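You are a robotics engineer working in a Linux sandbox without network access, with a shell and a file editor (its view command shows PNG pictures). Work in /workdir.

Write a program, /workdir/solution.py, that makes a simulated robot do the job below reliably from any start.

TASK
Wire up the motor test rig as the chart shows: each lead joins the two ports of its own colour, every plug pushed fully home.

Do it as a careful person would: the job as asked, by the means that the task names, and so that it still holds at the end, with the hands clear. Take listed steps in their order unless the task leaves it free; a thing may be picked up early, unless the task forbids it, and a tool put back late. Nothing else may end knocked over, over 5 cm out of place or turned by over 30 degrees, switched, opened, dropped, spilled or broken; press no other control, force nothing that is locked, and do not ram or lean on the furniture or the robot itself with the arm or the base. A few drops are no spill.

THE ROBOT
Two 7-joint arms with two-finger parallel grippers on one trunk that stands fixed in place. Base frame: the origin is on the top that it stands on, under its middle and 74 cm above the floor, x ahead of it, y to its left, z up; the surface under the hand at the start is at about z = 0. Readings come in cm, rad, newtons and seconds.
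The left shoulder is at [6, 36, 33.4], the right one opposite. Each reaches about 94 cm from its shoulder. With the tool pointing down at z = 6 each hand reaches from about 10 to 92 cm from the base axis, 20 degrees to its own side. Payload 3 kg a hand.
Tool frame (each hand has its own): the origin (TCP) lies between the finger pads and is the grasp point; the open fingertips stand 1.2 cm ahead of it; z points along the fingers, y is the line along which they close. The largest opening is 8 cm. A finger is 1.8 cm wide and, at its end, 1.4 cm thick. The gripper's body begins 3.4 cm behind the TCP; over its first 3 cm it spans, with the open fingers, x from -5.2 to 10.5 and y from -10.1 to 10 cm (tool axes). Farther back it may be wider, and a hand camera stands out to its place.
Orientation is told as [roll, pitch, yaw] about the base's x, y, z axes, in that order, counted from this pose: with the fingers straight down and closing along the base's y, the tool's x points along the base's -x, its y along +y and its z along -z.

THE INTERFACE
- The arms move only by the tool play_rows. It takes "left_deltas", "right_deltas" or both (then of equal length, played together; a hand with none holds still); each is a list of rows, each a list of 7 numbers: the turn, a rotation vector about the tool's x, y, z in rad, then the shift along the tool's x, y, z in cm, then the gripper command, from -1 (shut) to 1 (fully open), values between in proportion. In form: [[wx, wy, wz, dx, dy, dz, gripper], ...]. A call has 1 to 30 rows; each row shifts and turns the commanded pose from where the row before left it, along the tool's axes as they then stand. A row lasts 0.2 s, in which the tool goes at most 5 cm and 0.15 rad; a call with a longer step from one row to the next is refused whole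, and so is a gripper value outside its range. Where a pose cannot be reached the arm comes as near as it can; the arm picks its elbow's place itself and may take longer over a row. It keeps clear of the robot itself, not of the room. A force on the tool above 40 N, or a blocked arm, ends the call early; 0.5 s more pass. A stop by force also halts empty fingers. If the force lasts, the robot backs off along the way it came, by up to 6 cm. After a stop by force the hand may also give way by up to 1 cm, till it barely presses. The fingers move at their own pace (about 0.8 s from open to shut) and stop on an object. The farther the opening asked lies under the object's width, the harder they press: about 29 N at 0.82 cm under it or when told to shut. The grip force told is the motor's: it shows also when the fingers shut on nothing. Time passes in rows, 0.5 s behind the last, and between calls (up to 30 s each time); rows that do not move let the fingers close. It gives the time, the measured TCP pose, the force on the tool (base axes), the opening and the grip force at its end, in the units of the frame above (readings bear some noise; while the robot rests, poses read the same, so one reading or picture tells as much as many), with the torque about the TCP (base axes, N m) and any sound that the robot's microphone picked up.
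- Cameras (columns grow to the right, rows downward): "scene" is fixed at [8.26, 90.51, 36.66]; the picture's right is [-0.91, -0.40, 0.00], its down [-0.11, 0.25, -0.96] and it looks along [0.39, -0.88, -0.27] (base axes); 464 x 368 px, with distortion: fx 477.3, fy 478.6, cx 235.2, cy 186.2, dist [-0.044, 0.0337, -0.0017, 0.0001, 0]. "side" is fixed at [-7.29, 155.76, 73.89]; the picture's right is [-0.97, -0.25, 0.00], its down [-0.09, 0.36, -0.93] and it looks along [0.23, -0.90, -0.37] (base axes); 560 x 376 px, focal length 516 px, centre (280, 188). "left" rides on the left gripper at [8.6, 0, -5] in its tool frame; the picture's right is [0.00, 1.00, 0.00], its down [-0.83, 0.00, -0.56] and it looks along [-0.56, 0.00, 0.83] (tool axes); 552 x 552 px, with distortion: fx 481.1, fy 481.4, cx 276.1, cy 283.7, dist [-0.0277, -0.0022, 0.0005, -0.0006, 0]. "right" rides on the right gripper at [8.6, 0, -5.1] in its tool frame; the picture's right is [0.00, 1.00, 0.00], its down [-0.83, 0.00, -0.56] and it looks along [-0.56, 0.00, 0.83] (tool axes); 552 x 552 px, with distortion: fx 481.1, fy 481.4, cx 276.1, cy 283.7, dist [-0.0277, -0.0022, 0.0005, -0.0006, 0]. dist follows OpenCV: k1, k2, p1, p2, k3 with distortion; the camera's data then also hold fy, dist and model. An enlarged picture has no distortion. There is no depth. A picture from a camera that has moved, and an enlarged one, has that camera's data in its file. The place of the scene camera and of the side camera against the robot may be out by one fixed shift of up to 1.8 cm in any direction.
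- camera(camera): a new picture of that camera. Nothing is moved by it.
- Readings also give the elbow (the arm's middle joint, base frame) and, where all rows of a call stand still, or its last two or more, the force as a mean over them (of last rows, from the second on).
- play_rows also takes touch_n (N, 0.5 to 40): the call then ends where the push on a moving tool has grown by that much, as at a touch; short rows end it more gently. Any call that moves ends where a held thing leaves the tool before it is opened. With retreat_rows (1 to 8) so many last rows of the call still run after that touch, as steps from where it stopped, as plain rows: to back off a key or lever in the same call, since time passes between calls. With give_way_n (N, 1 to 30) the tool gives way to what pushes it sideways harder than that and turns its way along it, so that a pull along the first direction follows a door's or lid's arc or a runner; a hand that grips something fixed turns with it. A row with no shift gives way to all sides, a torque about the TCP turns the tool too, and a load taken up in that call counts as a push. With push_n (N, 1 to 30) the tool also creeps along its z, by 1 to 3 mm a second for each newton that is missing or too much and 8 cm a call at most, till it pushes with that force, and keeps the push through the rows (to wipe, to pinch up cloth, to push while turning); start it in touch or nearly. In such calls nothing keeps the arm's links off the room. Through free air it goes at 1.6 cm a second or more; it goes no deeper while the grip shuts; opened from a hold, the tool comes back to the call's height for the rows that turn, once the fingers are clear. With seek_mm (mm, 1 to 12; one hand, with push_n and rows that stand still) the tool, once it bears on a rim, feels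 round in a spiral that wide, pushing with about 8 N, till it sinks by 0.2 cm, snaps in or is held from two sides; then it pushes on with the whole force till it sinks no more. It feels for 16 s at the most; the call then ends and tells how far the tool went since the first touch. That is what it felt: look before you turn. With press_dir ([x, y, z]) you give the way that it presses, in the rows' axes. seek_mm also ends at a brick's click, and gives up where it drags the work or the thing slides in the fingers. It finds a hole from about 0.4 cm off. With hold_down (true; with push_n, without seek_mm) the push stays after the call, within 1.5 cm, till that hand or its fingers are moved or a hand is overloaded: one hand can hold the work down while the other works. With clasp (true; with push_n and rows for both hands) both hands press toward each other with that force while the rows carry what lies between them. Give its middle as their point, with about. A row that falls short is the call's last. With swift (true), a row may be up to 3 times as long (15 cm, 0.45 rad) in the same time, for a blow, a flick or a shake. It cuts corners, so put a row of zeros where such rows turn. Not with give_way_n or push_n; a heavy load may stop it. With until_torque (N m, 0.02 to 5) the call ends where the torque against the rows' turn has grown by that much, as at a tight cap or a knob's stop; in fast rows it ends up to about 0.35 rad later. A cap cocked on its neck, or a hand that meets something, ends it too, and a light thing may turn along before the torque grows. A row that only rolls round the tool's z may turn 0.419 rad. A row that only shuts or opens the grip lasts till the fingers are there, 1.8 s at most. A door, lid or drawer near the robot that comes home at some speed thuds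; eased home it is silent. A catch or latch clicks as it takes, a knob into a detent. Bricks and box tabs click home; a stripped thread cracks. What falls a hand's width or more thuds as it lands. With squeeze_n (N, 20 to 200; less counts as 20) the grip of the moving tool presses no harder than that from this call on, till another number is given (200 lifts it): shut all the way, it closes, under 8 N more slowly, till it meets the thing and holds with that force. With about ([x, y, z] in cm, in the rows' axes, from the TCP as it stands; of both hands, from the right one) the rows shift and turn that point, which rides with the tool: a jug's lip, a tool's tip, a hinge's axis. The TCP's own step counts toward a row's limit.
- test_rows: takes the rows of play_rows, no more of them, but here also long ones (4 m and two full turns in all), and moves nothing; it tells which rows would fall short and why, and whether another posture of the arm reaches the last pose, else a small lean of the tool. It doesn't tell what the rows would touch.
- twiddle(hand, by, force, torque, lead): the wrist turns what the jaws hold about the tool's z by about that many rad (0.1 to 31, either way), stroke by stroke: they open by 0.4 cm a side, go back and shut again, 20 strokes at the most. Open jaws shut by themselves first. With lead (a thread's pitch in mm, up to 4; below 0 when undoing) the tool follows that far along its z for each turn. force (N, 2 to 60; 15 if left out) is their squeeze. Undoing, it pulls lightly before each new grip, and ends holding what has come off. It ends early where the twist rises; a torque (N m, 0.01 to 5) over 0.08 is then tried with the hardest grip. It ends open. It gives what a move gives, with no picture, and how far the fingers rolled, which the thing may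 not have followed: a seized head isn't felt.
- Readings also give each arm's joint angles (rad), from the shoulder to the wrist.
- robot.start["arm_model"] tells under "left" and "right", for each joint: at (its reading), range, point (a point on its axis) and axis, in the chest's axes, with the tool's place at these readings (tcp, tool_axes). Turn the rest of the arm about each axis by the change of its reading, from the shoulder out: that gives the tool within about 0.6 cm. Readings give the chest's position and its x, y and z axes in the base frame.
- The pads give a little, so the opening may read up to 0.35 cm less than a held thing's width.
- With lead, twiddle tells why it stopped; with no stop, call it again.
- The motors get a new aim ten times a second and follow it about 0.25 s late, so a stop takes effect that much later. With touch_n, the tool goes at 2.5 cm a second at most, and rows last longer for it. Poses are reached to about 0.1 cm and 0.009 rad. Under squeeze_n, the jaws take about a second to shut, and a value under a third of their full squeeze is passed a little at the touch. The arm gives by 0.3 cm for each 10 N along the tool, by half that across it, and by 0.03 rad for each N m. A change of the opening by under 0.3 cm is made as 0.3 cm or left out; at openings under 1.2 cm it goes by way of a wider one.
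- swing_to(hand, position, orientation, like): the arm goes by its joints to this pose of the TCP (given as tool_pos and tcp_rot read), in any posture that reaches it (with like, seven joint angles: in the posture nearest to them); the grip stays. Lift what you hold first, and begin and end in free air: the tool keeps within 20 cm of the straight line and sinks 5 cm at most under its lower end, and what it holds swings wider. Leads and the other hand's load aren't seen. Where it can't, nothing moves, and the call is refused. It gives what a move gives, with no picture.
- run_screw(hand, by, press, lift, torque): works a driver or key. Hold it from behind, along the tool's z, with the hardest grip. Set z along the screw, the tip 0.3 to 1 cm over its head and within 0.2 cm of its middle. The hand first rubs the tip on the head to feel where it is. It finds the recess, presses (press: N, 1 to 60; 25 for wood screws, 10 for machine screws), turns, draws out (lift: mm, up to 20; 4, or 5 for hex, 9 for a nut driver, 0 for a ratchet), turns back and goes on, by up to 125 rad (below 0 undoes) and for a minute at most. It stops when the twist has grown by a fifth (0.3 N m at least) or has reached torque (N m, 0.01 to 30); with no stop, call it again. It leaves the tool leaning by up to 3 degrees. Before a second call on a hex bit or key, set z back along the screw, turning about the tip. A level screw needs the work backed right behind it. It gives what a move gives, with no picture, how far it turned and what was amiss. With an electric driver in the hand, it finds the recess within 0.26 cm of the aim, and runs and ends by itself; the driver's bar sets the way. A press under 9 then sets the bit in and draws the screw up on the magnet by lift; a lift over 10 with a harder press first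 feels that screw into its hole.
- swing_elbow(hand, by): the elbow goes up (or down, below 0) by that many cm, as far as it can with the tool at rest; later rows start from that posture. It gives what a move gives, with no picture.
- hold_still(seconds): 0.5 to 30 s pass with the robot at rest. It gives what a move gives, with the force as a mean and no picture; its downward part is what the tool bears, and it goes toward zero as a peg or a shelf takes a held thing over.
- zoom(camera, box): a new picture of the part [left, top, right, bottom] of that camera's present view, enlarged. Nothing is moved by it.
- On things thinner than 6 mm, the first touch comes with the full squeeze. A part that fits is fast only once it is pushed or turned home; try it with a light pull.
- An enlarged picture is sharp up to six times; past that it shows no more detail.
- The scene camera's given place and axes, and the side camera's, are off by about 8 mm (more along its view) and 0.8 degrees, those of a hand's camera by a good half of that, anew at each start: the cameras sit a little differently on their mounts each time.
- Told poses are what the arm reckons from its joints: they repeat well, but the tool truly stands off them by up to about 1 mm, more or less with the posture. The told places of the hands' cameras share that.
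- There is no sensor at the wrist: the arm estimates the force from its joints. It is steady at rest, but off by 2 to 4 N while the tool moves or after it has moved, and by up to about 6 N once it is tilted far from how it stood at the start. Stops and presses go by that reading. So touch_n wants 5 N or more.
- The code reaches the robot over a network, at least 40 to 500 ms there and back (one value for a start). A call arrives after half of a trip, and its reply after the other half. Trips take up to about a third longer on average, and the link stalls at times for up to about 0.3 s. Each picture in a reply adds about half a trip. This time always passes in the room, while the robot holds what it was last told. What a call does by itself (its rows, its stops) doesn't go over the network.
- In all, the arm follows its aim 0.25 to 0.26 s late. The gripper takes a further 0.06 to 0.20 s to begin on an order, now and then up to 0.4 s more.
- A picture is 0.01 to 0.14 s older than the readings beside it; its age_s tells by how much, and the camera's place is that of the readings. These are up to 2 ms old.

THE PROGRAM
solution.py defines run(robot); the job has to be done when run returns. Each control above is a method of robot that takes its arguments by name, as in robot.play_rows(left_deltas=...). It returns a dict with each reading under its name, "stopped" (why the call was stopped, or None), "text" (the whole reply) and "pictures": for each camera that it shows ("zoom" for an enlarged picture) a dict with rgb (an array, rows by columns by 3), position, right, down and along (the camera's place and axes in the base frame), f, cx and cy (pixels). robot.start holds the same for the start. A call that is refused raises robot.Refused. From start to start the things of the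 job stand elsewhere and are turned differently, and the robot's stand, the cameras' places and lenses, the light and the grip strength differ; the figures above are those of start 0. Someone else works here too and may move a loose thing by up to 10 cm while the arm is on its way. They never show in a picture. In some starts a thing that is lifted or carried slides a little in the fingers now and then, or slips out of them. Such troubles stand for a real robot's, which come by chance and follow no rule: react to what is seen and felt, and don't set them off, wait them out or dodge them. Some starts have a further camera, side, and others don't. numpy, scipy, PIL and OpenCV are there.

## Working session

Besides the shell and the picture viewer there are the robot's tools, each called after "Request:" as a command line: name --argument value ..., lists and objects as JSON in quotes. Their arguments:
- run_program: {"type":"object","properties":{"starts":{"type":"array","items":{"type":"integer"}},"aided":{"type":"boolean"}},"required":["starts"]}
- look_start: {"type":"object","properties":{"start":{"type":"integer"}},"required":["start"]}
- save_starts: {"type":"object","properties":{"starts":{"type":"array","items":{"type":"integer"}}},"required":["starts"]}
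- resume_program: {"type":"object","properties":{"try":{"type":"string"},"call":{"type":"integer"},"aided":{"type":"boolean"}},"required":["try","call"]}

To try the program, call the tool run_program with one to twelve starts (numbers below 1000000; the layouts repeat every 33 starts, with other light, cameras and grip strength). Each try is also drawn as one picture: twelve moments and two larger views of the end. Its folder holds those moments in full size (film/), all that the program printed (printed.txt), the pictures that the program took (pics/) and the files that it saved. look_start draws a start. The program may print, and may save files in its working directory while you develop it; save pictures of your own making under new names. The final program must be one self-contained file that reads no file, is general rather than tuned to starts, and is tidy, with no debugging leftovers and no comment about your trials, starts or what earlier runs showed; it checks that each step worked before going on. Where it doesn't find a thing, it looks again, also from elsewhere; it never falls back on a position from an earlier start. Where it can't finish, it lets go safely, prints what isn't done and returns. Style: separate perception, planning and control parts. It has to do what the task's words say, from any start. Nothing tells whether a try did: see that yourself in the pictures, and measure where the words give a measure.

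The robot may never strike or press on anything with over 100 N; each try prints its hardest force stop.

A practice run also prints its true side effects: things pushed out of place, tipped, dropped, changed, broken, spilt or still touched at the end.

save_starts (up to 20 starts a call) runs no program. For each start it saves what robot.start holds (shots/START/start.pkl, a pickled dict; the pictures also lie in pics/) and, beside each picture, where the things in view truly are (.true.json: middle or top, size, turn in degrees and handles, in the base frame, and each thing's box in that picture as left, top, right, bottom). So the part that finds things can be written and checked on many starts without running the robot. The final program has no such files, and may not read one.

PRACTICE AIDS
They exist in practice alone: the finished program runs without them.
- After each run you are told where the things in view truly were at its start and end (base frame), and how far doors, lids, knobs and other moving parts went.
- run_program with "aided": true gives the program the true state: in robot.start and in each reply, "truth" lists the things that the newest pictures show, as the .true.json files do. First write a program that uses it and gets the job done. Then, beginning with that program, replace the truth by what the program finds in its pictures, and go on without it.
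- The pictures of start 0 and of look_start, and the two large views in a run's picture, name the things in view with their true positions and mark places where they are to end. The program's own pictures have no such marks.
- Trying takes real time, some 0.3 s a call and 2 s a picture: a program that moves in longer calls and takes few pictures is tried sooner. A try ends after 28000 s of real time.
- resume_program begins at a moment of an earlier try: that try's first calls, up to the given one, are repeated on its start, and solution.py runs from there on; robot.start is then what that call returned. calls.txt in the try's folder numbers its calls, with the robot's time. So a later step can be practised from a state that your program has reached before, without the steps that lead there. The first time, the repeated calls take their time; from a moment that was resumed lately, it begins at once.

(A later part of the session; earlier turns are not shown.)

View /workdir/dev/a.png

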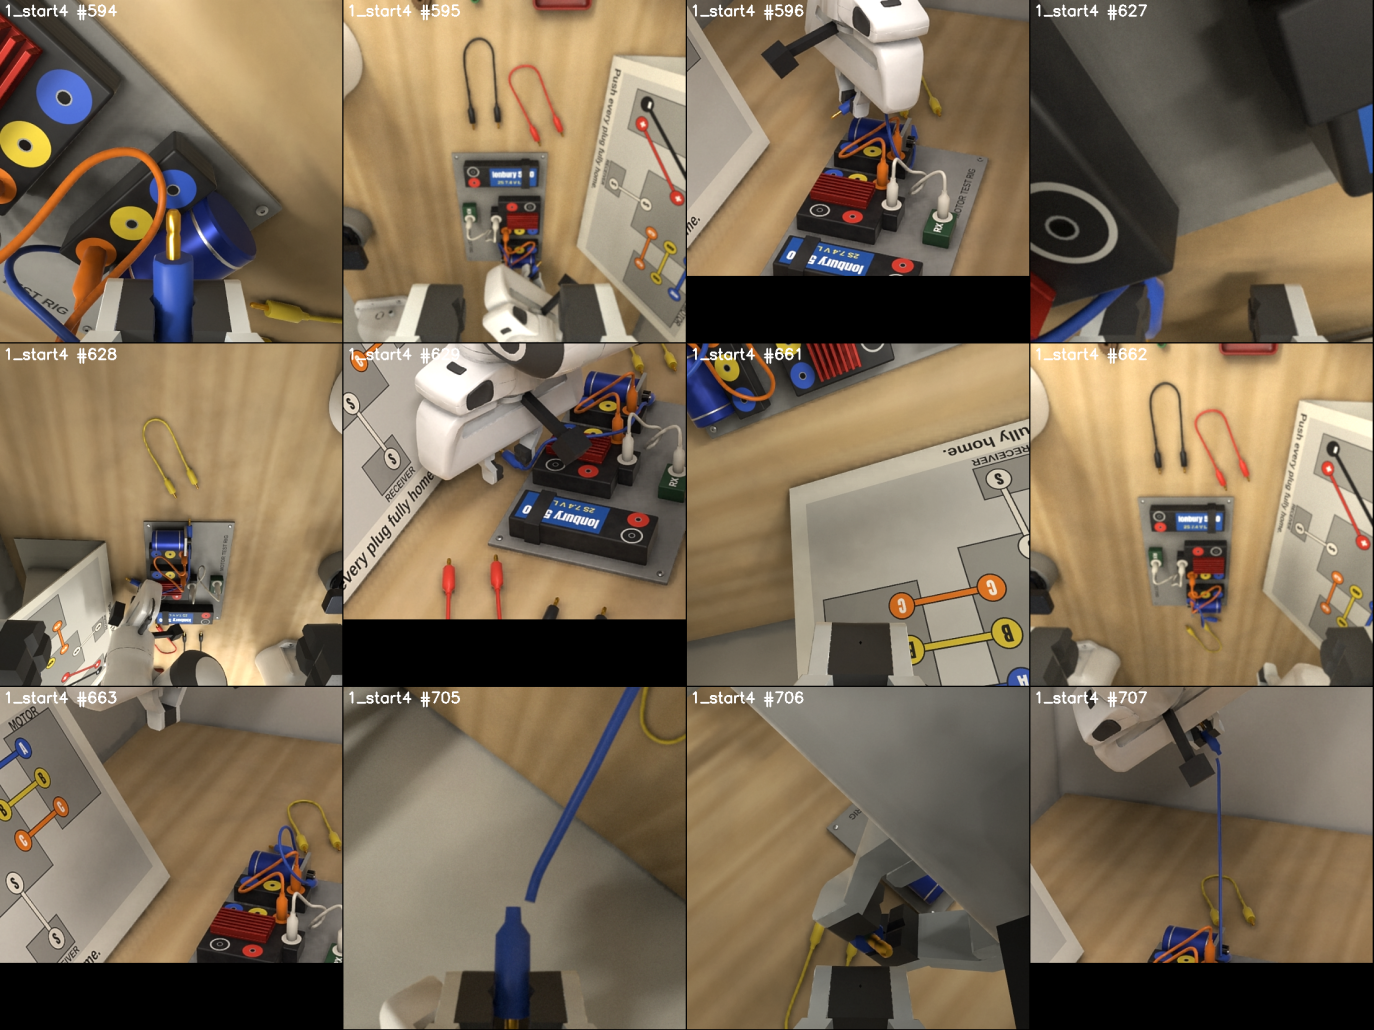

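```bash
cd /workdir && wc -l src/*.py && cp -r src dev/bak/src_061 && cat src/i_job.py
```

```text
   115 src/a_geometry.py
    61 src/b_things.py
    77 src/c_vision.py
   113 src/d1_rig.py
   119 src/d2_colours.py
   264 src/d3_plugs.py
   128 src/e_arm.py
   195 src/f_room.py
   520 src/g_plans.py
   107 src/h1_hands.py
    35 src/h2_eyes.py
   562 src/i_job.py
  2296 total
# =============================================================================
# The job
# =============================================================================

# The leans about the tool's axes, in degrees, through which a binding blade is rocked.
ROCKING = ((0, 0, 0), (0, 4, 0), (0, -4, 0), (3, 0, 3), (-3, 0, -3),
           (0, 9, 0), (0, -9, 0), (-3, 0, 5), (3, 0, -5), (0, 0, 0))


class Job:
    ROUNDS, ATTEMPTS = 3, 6

    def __init__(self, robot):
        self.hands, self.room, self.floor = Hands(robot), Room(), Floor()
        self.planner = Planner(robot.start, self.room, self.floor)
        self.arms = self.planner.arms
        self.eyes = Eyes(self.hands, self.arms)
        self.rigs = {}          # the rig's pose as each arm reckons it
        self.ports = {}         # colour: its two ports, the outer one first
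        self.spots = {}         # colour: where its lead was last seen or left
        self.loads = {}         # hand: what it holds

    def wire_up(self):
        self.study_rig()
        self.survey()
        for _ in range(self.ROUNDS):
            for colour in COLOURS:
                self.wire(colour)
            self.attempt("ports", self.check_ports)
            if all(map(self.wired, COLOURS)):
                break

    def wired(self, colour):
        return all(port in self.room.seated for port in self.ports[colour])

    def wire(self, colour):
        """Plug in both ends of a lead, starting a plug anew after each trouble."""
        troubles = 0
        while not self.wired(colour) and troubles < self.ATTEMPTS:
            worked = self.attempt(f"{colour} lead", self.connect, self.errand(colour))
            troubles += not worked
            if self.hands.pops or not worked:
                self.attempt("ports", self.check_ports)

    def attempt(self, subject, step, *arguments):
        """Tells whether the step worked; if not, the hands are empty and back again."""
        try:
            step(*arguments)
            return True
        except Trouble as trouble:
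            print(f"{subject}: {trouble}")
            self.recover()
            return False

    def errand(self, colour):
        first, second = sorted(self.ports[colour], key=lambda port: port in self.room.seated)
        return self.planner.errand(PlugShape(colour), first, second if second in self.room.seated else None)

    def connect(self, errand):
        try:
            giver = self.pick_up(errand)
        except NoGrasp as trouble:
            self.rearrange(errand, trouble.plug)
            raise
        self.hand_over(giver, errand)
        self.plug_in(other(giver), errand)

    def rearrange(self, errand, plug):
        """Lay a lead whose plugs cannot be taken down anew; if need be, unplug its other end for that."""
        shape, picks = errand.shape, []
        if errand.anchor is None:
            picks, plug = self.planner.pinches(shape), None
        elif plug is not None:
            picks = self.planner.pinches(shape, plug)
        if shape.colour in self.spots:
            self.planner.note_mishap(self.spots[shape.colour])
        if picks:
            self.pinch_up(errand, picks[0], plug)
            self.set_down(picks[0].hand)
            self.rest(picks[0].hand)
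        elif errand.anchor is not None:
            self.plug_in(*self.unplug(shape, errand.anchor_port))

    def recover(self):
        """Put down what is still held, and bring both hands back."""
        for hand in sorted(HANDS, key=lambda hand: hand in self.loads):
            for step in (self.set_down, self.let_go, self.rest):
                try:
                    step(hand)
                except Trouble as trouble:
                    print(trouble)

    # --- moving ------------------------------------------------------------------------------------

    def go(self, hand, joints, load=None):
        """Swing to the posture; tells whether there was a way."""
        if np.abs(self.hands.joints(hand) - joints).max() < 0.02:
            return True
        way = self.planner.route(hand, self.hands.state(), joints, load)
        for posture in way or ():
            self.hands.swing(hand, self.arms[hand], posture)
        return way is not None

    def go_to_any(self, hand, poses, dislike=0.0):
        joints, _, cost = self.planner.approaches(hand, np.array(poses), self.hands.width(hand),
                                                  near=self.hands.joints(hand))
        cost = cost + dislike
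        cost[~self.planner.clear_of_partner(hand, joints, 8, self.hands.joints(other(hand)))] = np.inf
        return any(self.go(hand, joints[i]) for i in np.argsort(cost)[:3] if np.isfinite(cost[i]))

    def rest(self, hand):
        """Bring the arm back; where it finds no way, it first draws the hand back."""
        for _ in range(4):
            if self.go(hand, self.planner.rests[hand]):
                return
            self.hands.touch(hand, self.planner.retreat(hand, self.hands.state()), 12, 0.5)
        raise Trouble(f"the {hand} arm found no way back")

    def look_at(self, hand, point, distance):
        ways = np.array(list(itertools.product((0, -40, 40, -80, 80), (0, -14, 12)))) * DEG
        poses = [viewing_pose(point, distance, yaw, STRAIGHT_DOWN + lean) for yaw, lean in ways]
        return self.go_to_any(hand, poses, np.abs(ways) @ (0.3, 4))

    # --- getting to know the bench -----------------------------------------------------------------

    def study_rig(self):
        for hand in HANDS:
            pose = self.hands.pose(hand)
            self.hands.slide(hand, shifted(pose, max(36 - pose[2, 3], 0.1) * UP), 4)
        self.rest("right")
        for place in ((35, 3, 0), (25, 12, 0), (40, 18, 0), (35, -12, 0), (20, -5, 0)):
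            if self.look_at("left", np.array(place), 44):
                self.room.rig = find_rig(self.eyes.view("left"))
                if self.room.rig is not None:
                    break
        else:
            raise Trouble("the rig was not found")
        for hand in HANDS:
            self.study_camera(hand)
            self.rest(hand)

    def study_camera(self, hand):
        """See the ports from several sides, to learn the camera's mount and colours and the rig's pose."""
        middle, views = apply(self.room.rig, (-3.5, 3, 2.6)), []
        for distance, yaw, pitch in ((38, 0, 34), (27, 0, 5), (27, 50, 5), (27, 95, 0), (27, 95, 28), (27, 140, 30)):
            if self.go_to_any(hand, [viewing_pose(middle, distance + more, -self.arms[hand].side * yaw * DEG, pitch * DEG)
                                     for more in (0, 6)], (0, 1)):
                views.append(self.eyes.view(hand))
        self.eyes.mounts[hand], self.rigs[hand] = calibrate(views, self.room.rig)
        self.room.rig = self.rigs[hand]
        self.eyes.palettes[hand] = palette = Palette(views[0], self.room.rig)
        names = [palette.port_colour(views[0], place) for place in apply(self.room.rig, PORT_PLACES)]
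        if all(names.count(colour) == 2 for colour in COLOURS):
            outward = np.argsort(-length(PORT_PLACES - (0, 3, 0)))
            self.ports = {colour: [port for port in outward if names[port] == colour] for colour in COLOURS}
            self.room.pairs = list(self.ports.values())

    def survey(self):
        """Look the whole bench over for the chart and the loose leads."""
        views = []
        for hand in HANDS:
            for x, y in ((15, 19), (40, 22)):
                if self.look_at(hand, np.array([x, self.arms[hand].side * y, 0]), 46):
                    views.append(self.eyes.view(hand))
                    self.floor.take_in(views[-1], self.room)
            self.rest(hand)
        if self.room.chart is None:
            self.room.chart = find_chart(self.floor)
        for colour in COLOURS:
            shape = PlugShape(colour)
            if not any(port in self.room.seated for port in self.ports[colour]):
                found = distinct([plug for view in views for plug in find_plugs(view, shape, self.room)], shape)
                places = [shape.centre(plug) for _, plug in found[:1]] + [p for p, _ in self.floor.strands(colour)]
                self.spots.update({colour: place for place in places[:1]})

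    def check_ports(self):
        """See which ports hold a plug, and push on the plugs that may not be home."""
        self.hands.pops, self.room.rig, views = 0, self.rigs["left"], []
        self.rest("right")
        self.hands.fingers("left", 8)
        middle = apply(self.room.rig, (-3.5, 4, 3))
        for yaw in np.array((0, -50, -100)) * DEG:
            if self.go_to_any("left", [viewing_pose(middle, far, yaw, 0) for far in (29, 35)], (0, 1)):
                views.append(self.eyes.view("left"))
        self.rest("left")
        for colour, ports in self.ports.items():
            shape = PlugShape(colour)
            for port in ports if views else ():
                rise, fit = standing_plug(views, self.rigs["left"], port, shape)
                if fit == 0:
                    self.note_empty(shape, port)
                elif rise > 0.4 if port in self.room.seated else fit > 0.55:
                    self.push_again(shape, port, rise)

    def note_empty(self, shape, port):
        if port in self.room.seated:
            print(f"{shape.colour} lead: a plug is out of its port again")
            self.spots[shape.colour] = self.room.port(port) + 4 * self.room.seated.pop(port)

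    # --- taking a lead up --------------------------------------------------------------------------

    def look_for(self, errand):
        """Find the lead's loose plugs from above: the hand that sees them, and each (score, pose)."""
        shape = errand.shape
        for attempt in range(3):
            if attempt == 2 and errand.anchor is None or shape.colour not in self.spots:
                self.survey()
            spot = self.spots.get(shape.colour, self.room.port(errand.port))
            if errand.anchor is not None and attempt:
                spot = errand.anchor + (3 - 2 * attempt) * 5 * np.cross(UP, unit(spot - errand.anchor))
            hand = "left" if spot[1] > 0 else "right"
            self.rest(other(hand))
            self.hands.fingers(hand, 8)
            if self.look_at(hand, spot * (1, 1, 0), 34 + 5 * attempt):
                view = self.eyes.view(hand)
                self.floor.take_in(view, self.room)
                found = [(score, plug) for score, plug in find_plugs(view, shape, self.room)
                         if errand.anchor is None or length(plug[:3, 3] - errand.anchor) < CABLE_LENGTH + 3]
                if found:
                    self.spots[shape.colour] = shape.centre(found[0][1])
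                    return hand, found[:2]
        raise NoGrasp("no loose plug was found")

    def look_from_side(self, hand, shape, plug):
        """A close view of a lying plug from its side, in a list that is empty if there is no way to one."""
        middle, yaw = shape.centre(plug), np.arctan2(plug[1, 2], plug[0, 2])
        ways = np.array(list(itertools.product((-90, 90), (0, -25, 25, -50, 50), (0, 10), (26, 33))))
        poses = np.array([viewing_pose(middle, far, yaw + (side + off) * DEG, pitch * DEG)
                          for side, off, pitch, far in ways])
        rays = middle + np.arange(2, 14, 2)[:, None, None] * unit((poses @ CAMERA)[:, :3, 3] - middle)
        hidden = 5 * (self.room.distance(rays).min(0) < 0.5) + (self.room.loop_distance(rays).min(0) < 0)
        found = self.go_to_any(hand, poses, np.abs(ways) @ (0, 0.03, 0.08, 0.08) + hidden)
        return [self.eyes.close_view(hand, middle + UP, 10)] if found else []

    def choose_pick(self, errand):
        """The best grasp, with its plug, the roll of that plug's blade, and the side to which the cable bends."""
        shape = errand.shape
        hand, found = self.look_for(errand)
        stuck = None
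        for _, plug, above in ranked((min((pick.cost for pick in self.planner.picks(shape, plug)), default=50) - 5 * score,
                                      plug, self.eyes.close_view(hand, shape.centre(plug), 10)) for score, plug in found):
            views = [above] + self.look_from_side(hand, shape, plug)
            plug, fit = locate_resting_plug(views, shape, plug, self.room)
            if fit > 0.58:
                stuck = plug
                roll = turn("z", resting_roll(views, shape, plug) if shape.keyed else 0)
                curl = self.floor.curl(shape, plug) * (errand.anchor is None)
                for pick in self.planner.useful_picks(errand, plug @ roll, curl):
                    return pick, plug, roll, curl
        raise NoGrasp("no plug can be taken where it lies", stuck)

    def pick_up(self, errand):
        """Take a plug by its front end, across the fingers; tells with which hand."""
        shape = errand.shape
        pick, plug, roll, curl = self.choose_pick(errand)
        with self.planner.venture(pick.pose[:3, 3]):
            self.hover(pick)
            near = self.eyes.close_view(pick.hand, shape.points(plug, 2.0)[0], 7)
            plug, (fit,) = fit_plug([near], [1e-3], shape, plug, (0.03, 0.3, 0.2, 0.1, 0.02))
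            if fit < 0.4:
                raise Trouble("the plug is not where it was seen")
            for play in (0.06, -0.1):
                pose = self.planner.front_grasp(shape, plug, *pick.way, play)
                if pose is not None:
                    break
            else:
                raise Trouble("there is no room for the fingers")
            self.grasp(pick.hand, pose, PICK_OPENING, (0.8, 1.35))
        hold = centred(inverse(self.hands.pose(pick.hand)) @ plug @ roll)
        self.take_up(pick.hand, Load(shape, hold, errand.anchor, curl @ pose[:3, :3]))
        return pick.hand

    def pinch_up(self, errand, pick, plug):
        """Take a lead by any part of it, or close to the plug if that is given."""
        with self.planner.venture(pick.pose[:3, 3]):
            self.hover(pick)
            self.grasp(pick.hand, pick.pose, PINCH_OPENING, (0.15, 1.6))
        hold = make_pose((0, 0, 0.9)) @ turn("y", 90 * DEG) if plug is None else centred(inverse(pick.pose) @ plug)
        self.take_up(pick.hand, Load(errand.shape, hold, errand.anchor))

    def unplug(self, shape, port):
        """Draw a plug out of its port again; gives the hand that holds it and the errand back."""
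        hand, grip, roll = self.go_over_plug(shape, port)
        seat = seated_pose(self.room.rig, port, shape)
        pose = seat @ turn("z", roll) @ inverse(grip)
        self.grasp(hand, pose, RELEASE_OPENING, (0.8, 1.35), 2.3)
        self.loads[hand] = load = Load(shape, inverse(pose) @ seat, None, self.room.seated.pop(port) @ pose[:3, :3])
        self.hands.shift(hand, 2.5 * UP, 0.25)
        self.hands.pops = 0
        self.take_up(hand, load, 0.8 * (self.spots[shape.colour] - self.room.port(port)) * (1, 1, 0))
        return hand, self.planner.errand(shape, port, None)

    def go_over_plug(self, shape, port):
        """Bring a hand over a plug in its port, so that the cable will run out between the fingers.
        Gives the hand, its grip to be, and its roll about the plug."""
        for _, hand, grip, way in self.planner.standing_grasps(shape, port)[:4]:
            self.rest(other(hand))
            self.hands.fingers(hand, RELEASE_OPENING + 1)
            if self.go(hand, way.hover):
                self.room.rig = self.rigs[hand]
                return hand, grip, way.roll
        raise Trouble("there is no way to the plug in its port")

    def hover(self, pick):
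        self.rest(other(pick.hand))
        self.hands.fingers(pick.hand, PICK_OPENING + 1.5)
        if not self.go(pick.hand, pick.hover):
            raise Trouble("there is no way to the lead")

    def grasp(self, hand, pose, opening, widths, slow=1.4):
        """Come in along the fingers and shut them; what they hold has to be as wide as expected."""
        self.hands.opening[hand] = opening
        self.hands.slide(hand, backed(pose, slow), 1.2)
        self.hands.touch(hand, pose, 12, 0.25)
        if length((self.hands.pose(hand) - pose)[:3, 3]) > 0.4:
            raise Trouble("something is in the fingers' way")
        self.hands.fingers(hand, 0)
        if not widths[0] < self.hands.width(hand) < widths[1]:
            raise Trouble("the grasp missed")

    def take_up(self, hand, load, toward=np.zeros(3)):
        self.loads[hand] = load
        self.floor.forget(load.shape.colour)
        pose = self.hands.pose(hand)
        _, top, _ = self.planner.lift(hand, self.hands.joints(hand), pose, load, toward)
        rise = min(top[2, 3] - pose[2, 3], 3)
        self.hands.trace(hand, [shifted(pose, rise * UP), top], 1.5)

    # --- passing a plug on -------------------------------------------------------------------------

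    def hand_over(self, giver, errand):
        """Pass the plug to the other hand, which takes it from behind, pointing along the fingers."""
        shape, taker, load = errand.shape, other(giver), self.loads[giver]
        grip, insertions = self.planner.takers_grip(taker, errand)
        for meeting in self.planner.meetings(giver, self.hands.joints(giver), load, errand, grip, insertions)[:6]:
            if self.go(giver, meeting.giving, load):
                self.hands.fingers(taker, TAKE_OPENING)
                if self.go(taker, meeting.hover):
                    break
        else:
            raise Trouble("the hands cannot meet")
        view = self.eyes.grip_view(taker, giver, shape.centre(load.hold), 7)
        seen, fit = track_plug(view, 0.1, shape, load.hold, (0.2, 0.02, 0.15, 0.02, 0.15))
        pose = self.hands.pose(giver) @ (seen if fit > 0.5 else load.hold) @ turn("z", meeting.roll) @ inverse(grip)
        self.grasp(taker, pose, TAKE_OPENING, (0.8, 1.35))
        hold = grip @ turn("z", -meeting.roll if shape.keyed else 0)
        self.loads = {taker: Load(shape, hold, load.anchor, meeting.curl)}
        self.hands.fingers(giver, PICK_OPENING + 1)
        self.hands.slide(giver, backed(self.hands.pose(giver), HOVER))
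        self.rest(giver)
        self.measure_hold(taker)

    def measure_hold(self, hand):
        """See how the plug sits in the fingers; tells how far the camera has it beside their middle."""
        load, shape = self.loads[hand], self.loads[hand].shape
        view = self.eyes.grip_view(hand, hand, shape.points(load.hold, 1.8)[0], 5)
        hold, fit = track_plug(view, 0.03, shape, load.hold, (0.25, 0.1, 0.25, 0.01, 0.1))
        if shape.keyed:
            blade, blade_fit = track_blade([view], shape, hold)
            hold = blade if blade_fit > 0.6 else hold
        if fit < 0.4 or hold[2, 2] < np.cos(22 * DEG):
            raise Trouble("the plug sits badly in the fingers")
        load.hold = centred(hold)
        return hold[1, 3]

    # --- plugging in and putting down --------------------------------------------------------------

    def plug_in(self, hand, errand):
        shape, load, self.room.rig = errand.shape, self.loads[hand], self.rigs[hand]
        ways = self.planner.insertions(hand, errand, load.hold, (0, np.pi) if shape.keyed else ROLLS,
                                       self.hands.joints(hand), load.curl)
        way = self.lay_down(hand, errand, ways) if load.anchor is None else self.go_over_port(hand, ways)
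        (self.push_blade_home if shape.keyed else self.push_pin_home)(hand, errand, way.roll)
        self.room.seated[errand.port] = BEARINGS[bearing_of(self.hands.pose(hand)[:3, :3] @ load.curl)]
        del self.loads[hand]
        self.hands.relax(hand)
        self.hands.fingers(hand, RELEASE_OPENING)
        pose = self.hands.pose(hand)
        self.hands.play(hand, straight(pose, backed(pose, 2), 0.7))
        self.push_on_shoulder(hand, shape, errand.port)

    def push_again(self, shape, port, rise):
        self.room.seated.setdefault(port, np.zeros(3))
        self.push_on_shoulder(self.go_over_plug(shape, port)[0], shape, port, rise)

    def push_on_shoulder(self, hand, shape, port, rise=0.0):
        """Push a plug fully home with the fingertips on its shoulder, feel that it is, and leave it."""
        seat = seated_pose(self.room.rig, port, shape)
        axes = (inverse(seat) @ self.hands.pose(hand))[:2, :2]
        home = seat @ turn("z", np.arctan2(-axes[0, 1], axes[1, 1])) @ inverse(inline_hold(shape, -SHOULDER_GAP))
        self.hands.opening[hand] = RELEASE_OPENING
        self.hands.play(hand, straight(self.hands.pose(hand), shifted(home, (0.45 + rise) * UP), 0.7))
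        self.hands.fingers(hand, NECK_OPENING)
        for force in (12, 20):
            self.hands.press(hand, force)
            height = (self.hands.pose(hand) - home)[2, 3]
            if height < 0.12:
                break
        self.note_height(port, height)
        self.hands.relax(hand)
        self.let_go(hand)
        self.rest(hand)

    def note_height(self, port, height):
        pass

    def go_over_port(self, hand, ways):
        """Go to the first of the insertions to which there is a way, and give it."""
        for way in ways[:4]:
            if self.go(hand, way.hover, self.loads[hand]):
                return way
        raise Trouble("there is no way to the port")

    def lay_down(self, hand, errand, ways):
        """Go to the port so that the lead's other plug comes to lie beside the rig; gives the insertion."""
        load = self.loads[hand]
        for first, poses, way in itertools.islice(self.planner.lay_downs(hand, errand, ways, load.curl), 4):
            if self.go(hand, first, load):
                out = unit((poses[0] - way.pose)[:3, 3] * (1, 1, 0))
                self.hands.trace(hand, poses[1:], 1.2)
                self.planner.note_laying(errand.port, out)
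                self.spots[load.shape.colour] = self.room.port(errand.port) + 12 * out
                return way
        raise Trouble("there is no way to lay the lead down")

    def push_pin_home(self, hand, errand, roll):
        """Line the pin up with its hole, feel for that, and push till the plug snaps in."""
        load, shape, port = self.loads[hand], errand.shape, self.room.port(errand.port)
        seat = seated_pose(self.room.rig, errand.port, shape) @ turn("z", roll)
        favoured = unit((self.spots[shape.colour] - port if load.anchor is None else port - load.anchor) * (1, 1, 0))
        for shifts in itertools.islice(self.planner.entries(errand, load, seat @ inverse(load.hold), favoured), 5):
            self.hands.slide(hand, shifted(seat @ inverse(load.hold), (shape.pin + 2.5) * UP), 1.0)
            aside = self.measure_hold(hand)
            tool = shifted(seat, self.disc_offset(hand, port)) @ inverse(shifted(load.hold, (0, aside, 0)))
            self.hands.trace(hand, [shifted(tool, by) for by in shifts], 0.6)
            snapped = self.hands.press(hand, 24, seek_mm=4)
            if (self.hands.pose(hand) - tool)[2, 3] < shape.pin - 0.35 and (snapped or self.twist_home(hand)):
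                return
            self.hands.relax(hand)
        self.hands.shift(hand, 3 * UP, 1.0)
        raise Trouble("the plug did not snap in")

    def disc_offset(self, hand, place):
        """By how much the hand's camera has a port off its place; nothing, where it is not clearly seen."""
        offset = locate_discs(self.eyes.close_view(hand, place, 5), place[None], 0.2)[0] - place
        return offset if length(offset) < 0.3 else np.zeros(3)

    def twist_home(self, hand):
        """Push on a pin that binds in its hole, twisting it to and fro; tells whether it snapped in."""
        tip = self.loads[hand].hold[:3, 3]
        spins = self.planner.twisting(hand, self.hands.joints(hand), self.hands.pose(hand), tip)
        return any(self.hands.rock(hand, 25, spins, tip) for _ in range(2))

    def push_blade_home(self, hand, errand, roll):
        """Line the blade up with its slot, tap about for that, and push till the plug snaps in."""
        for _ in range(4):
            mouth = self.line_up_blade(hand, errand, roll)
            if self.tap_for_slot(hand, mouth) and self.rock_home(hand):
                return
            self.hands.relax(hand)
            self.hands.shift(hand, 3.5 * UP, 1.0)
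            self.measure_hold(hand)
        raise Trouble("the plug did not snap in")

    def line_up_blade(self, hand, errand, roll):
        """Measure the blade in the fingers against several backgrounds, and the port from close by.
        Gives the plug's pose with its tip in the slot's mouth."""
        load, shape, views = self.loads[hand], errand.shape, []
        mouth = shifted(seated_pose(self.room.rig, errand.port, shape), shape.pin * UP)
        for height in (7.5, 5, 2.5):
            self.hands.slide(hand, shifted(mouth @ turn("z", roll) @ inverse(load.hold), height * UP))
            views.append(self.eyes.grip_view(hand, hand, load.hold[:3, 3], 4))
        hold, fit = track_blade(views, shape, load.hold)
        load.hold = hold if fit > 0.58 else load.hold
        self.hands.shift(hand, 1.5 * UP)
        ways = [way for half in (0, np.pi)
                for way in self.planner.insertions(hand, errand, load.hold, [roll + half], self.hands.joints(hand))]
        mouth = mouth @ turn("z", self.go_over_port(hand, ways).roll)
        self.hands.slide(hand, shifted(mouth @ inverse(load.hold), 2.5 * UP))
        return shifted(mouth, self.disc_offset(hand, mouth[:3, 3]))

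    def tap(self, hand, plug):
        """Set the held plug down lightly at this pose; gives where it came to rest."""
        load, now = self.loads[hand], self.hands.pose(hand)
        goal = plug @ inverse(load.hold)
        self.hands.trace(hand, [shifted(now, ((goal - now)[2, 3] + 0.5) * UP), shifted(goal, 0.5 * UP),
                                shifted(goal, 0.3 * UP)], 0.7)
        self.hands.touch(hand, shifted(goal, -0.9 * UP), 7, 0.08)
        return self.hands.pose(hand) @ load.hold

    def tap_for_slot(self, hand, mouth):
        """Tap till the blade sinks into the slot; tells whether it did.

        The picture leaves the tip's place open along the line of sight, which a tap beside the slot settles."""
        load, search = self.loads[hand], SlotSearch(mouth)
        tip = self.tap(hand, shifted(mouth @ make_pose((0, 0.6, 0)), 0.3 * UP))[:3, 3]
        sight = tip - (self.hands.pose(hand) @ CAMERA)[:3, 3]
        load.hold = shifted(load.hold, (mouth[2, 3] - tip[2]) * sight / sight[2] @ self.hands.pose(hand)[:3, :3])
        for _ in range(9):
            plug = self.tap(hand, search.best())
            if plug[2, 3] < mouth[2, 3] - 0.22:
                return True
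            search.rule_out(plug)
        return False

    def rock_home(self, hand):
        """Push on a blade that has entered its slot, rocking it where it binds; tells whether it snapped in."""
        tip, leaning, snapped = self.loads[hand].hold[:3, 3], np.zeros(3), self.hands.heard("snap")
        for lean in np.array(ROCKING) * DEG:
            if snapped:
                break
            snapped, leaning = self.hands.rock(hand, 24, [(lean - leaning) / 5] * 5, tip), lean
        return snapped or self.hands.press(hand, 30, seek_mm=1)

    def set_down(self, hand):
        """Lay what the hand holds on a bare part of the table, and let go of it there."""
        load = self.loads.pop(hand, None)
        if load is None:
            return
        self.spots[load.shape.colour] = self.hands.pose(hand)[:3, 3]
        if self.hands.width(hand) > 0.12:
            self.take_up(hand, load)
            del self.loads[hand]
            for first, poses in itertools.islice(self.planner.set_downs(hand, self.hands.joints(hand), load), 4):
                if self.go(hand, first, load):
                    self.spots[load.shape.colour] = (0.3 * poses[0] + 0.7 * poses[-1])[:3, 3]
                    self.hands.trace(hand, poses[1:], 1.2)
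                    break
            self.let_go(hand)

    def let_go(self, hand):
        """Open the fingers a little and draw them off the cable; if they hook one, go back and open them otherwise."""
        if self.hands.opening[hand] > 5 or np.abs(self.hands.joints(hand) - self.planner.rests[hand]).max() < 0.1:
            return
        self.hands.fingers(hand, max(self.hands.opening[hand], RELEASE_OPENING))
        way = self.planner.withdrawal(hand, self.hands.joints(hand), self.hands.pose(hand))
        self.hands.play(hand, way[:2])
        unloaded = self.hands.force(hand)
        for opening in (3.5, 1.3, None):
            self.hands.play(hand, way[2:])
            if opening is None or length(self.hands.force(hand) - unloaded) < 4.5:
                break
            self.hands.play(hand, way[:0:-1])
            self.hands.fingers(hand, opening)
        self.hands.fingers(hand, 6)


def centred(hold):
    """The hold once the fingers have pressed the plug into their middle plane."""
    along = hold[:3, 2]
    return shifted(tilted(hold, np.cross(along, unit(along * (1, 0, 1)))), (0, -hold[1, 3], 0))


def run(robot):
    job = Job(robot)
    try:
        job.wire_up()
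    except Trouble as trouble:
        print(trouble)
        job.recover()
    missing = [colour for colour in COLOURS if not job.ports or not job.wired(colour)]
    print(f"Not wired: {', '.join(missing)}." if missing else "All leads are wired.")
```

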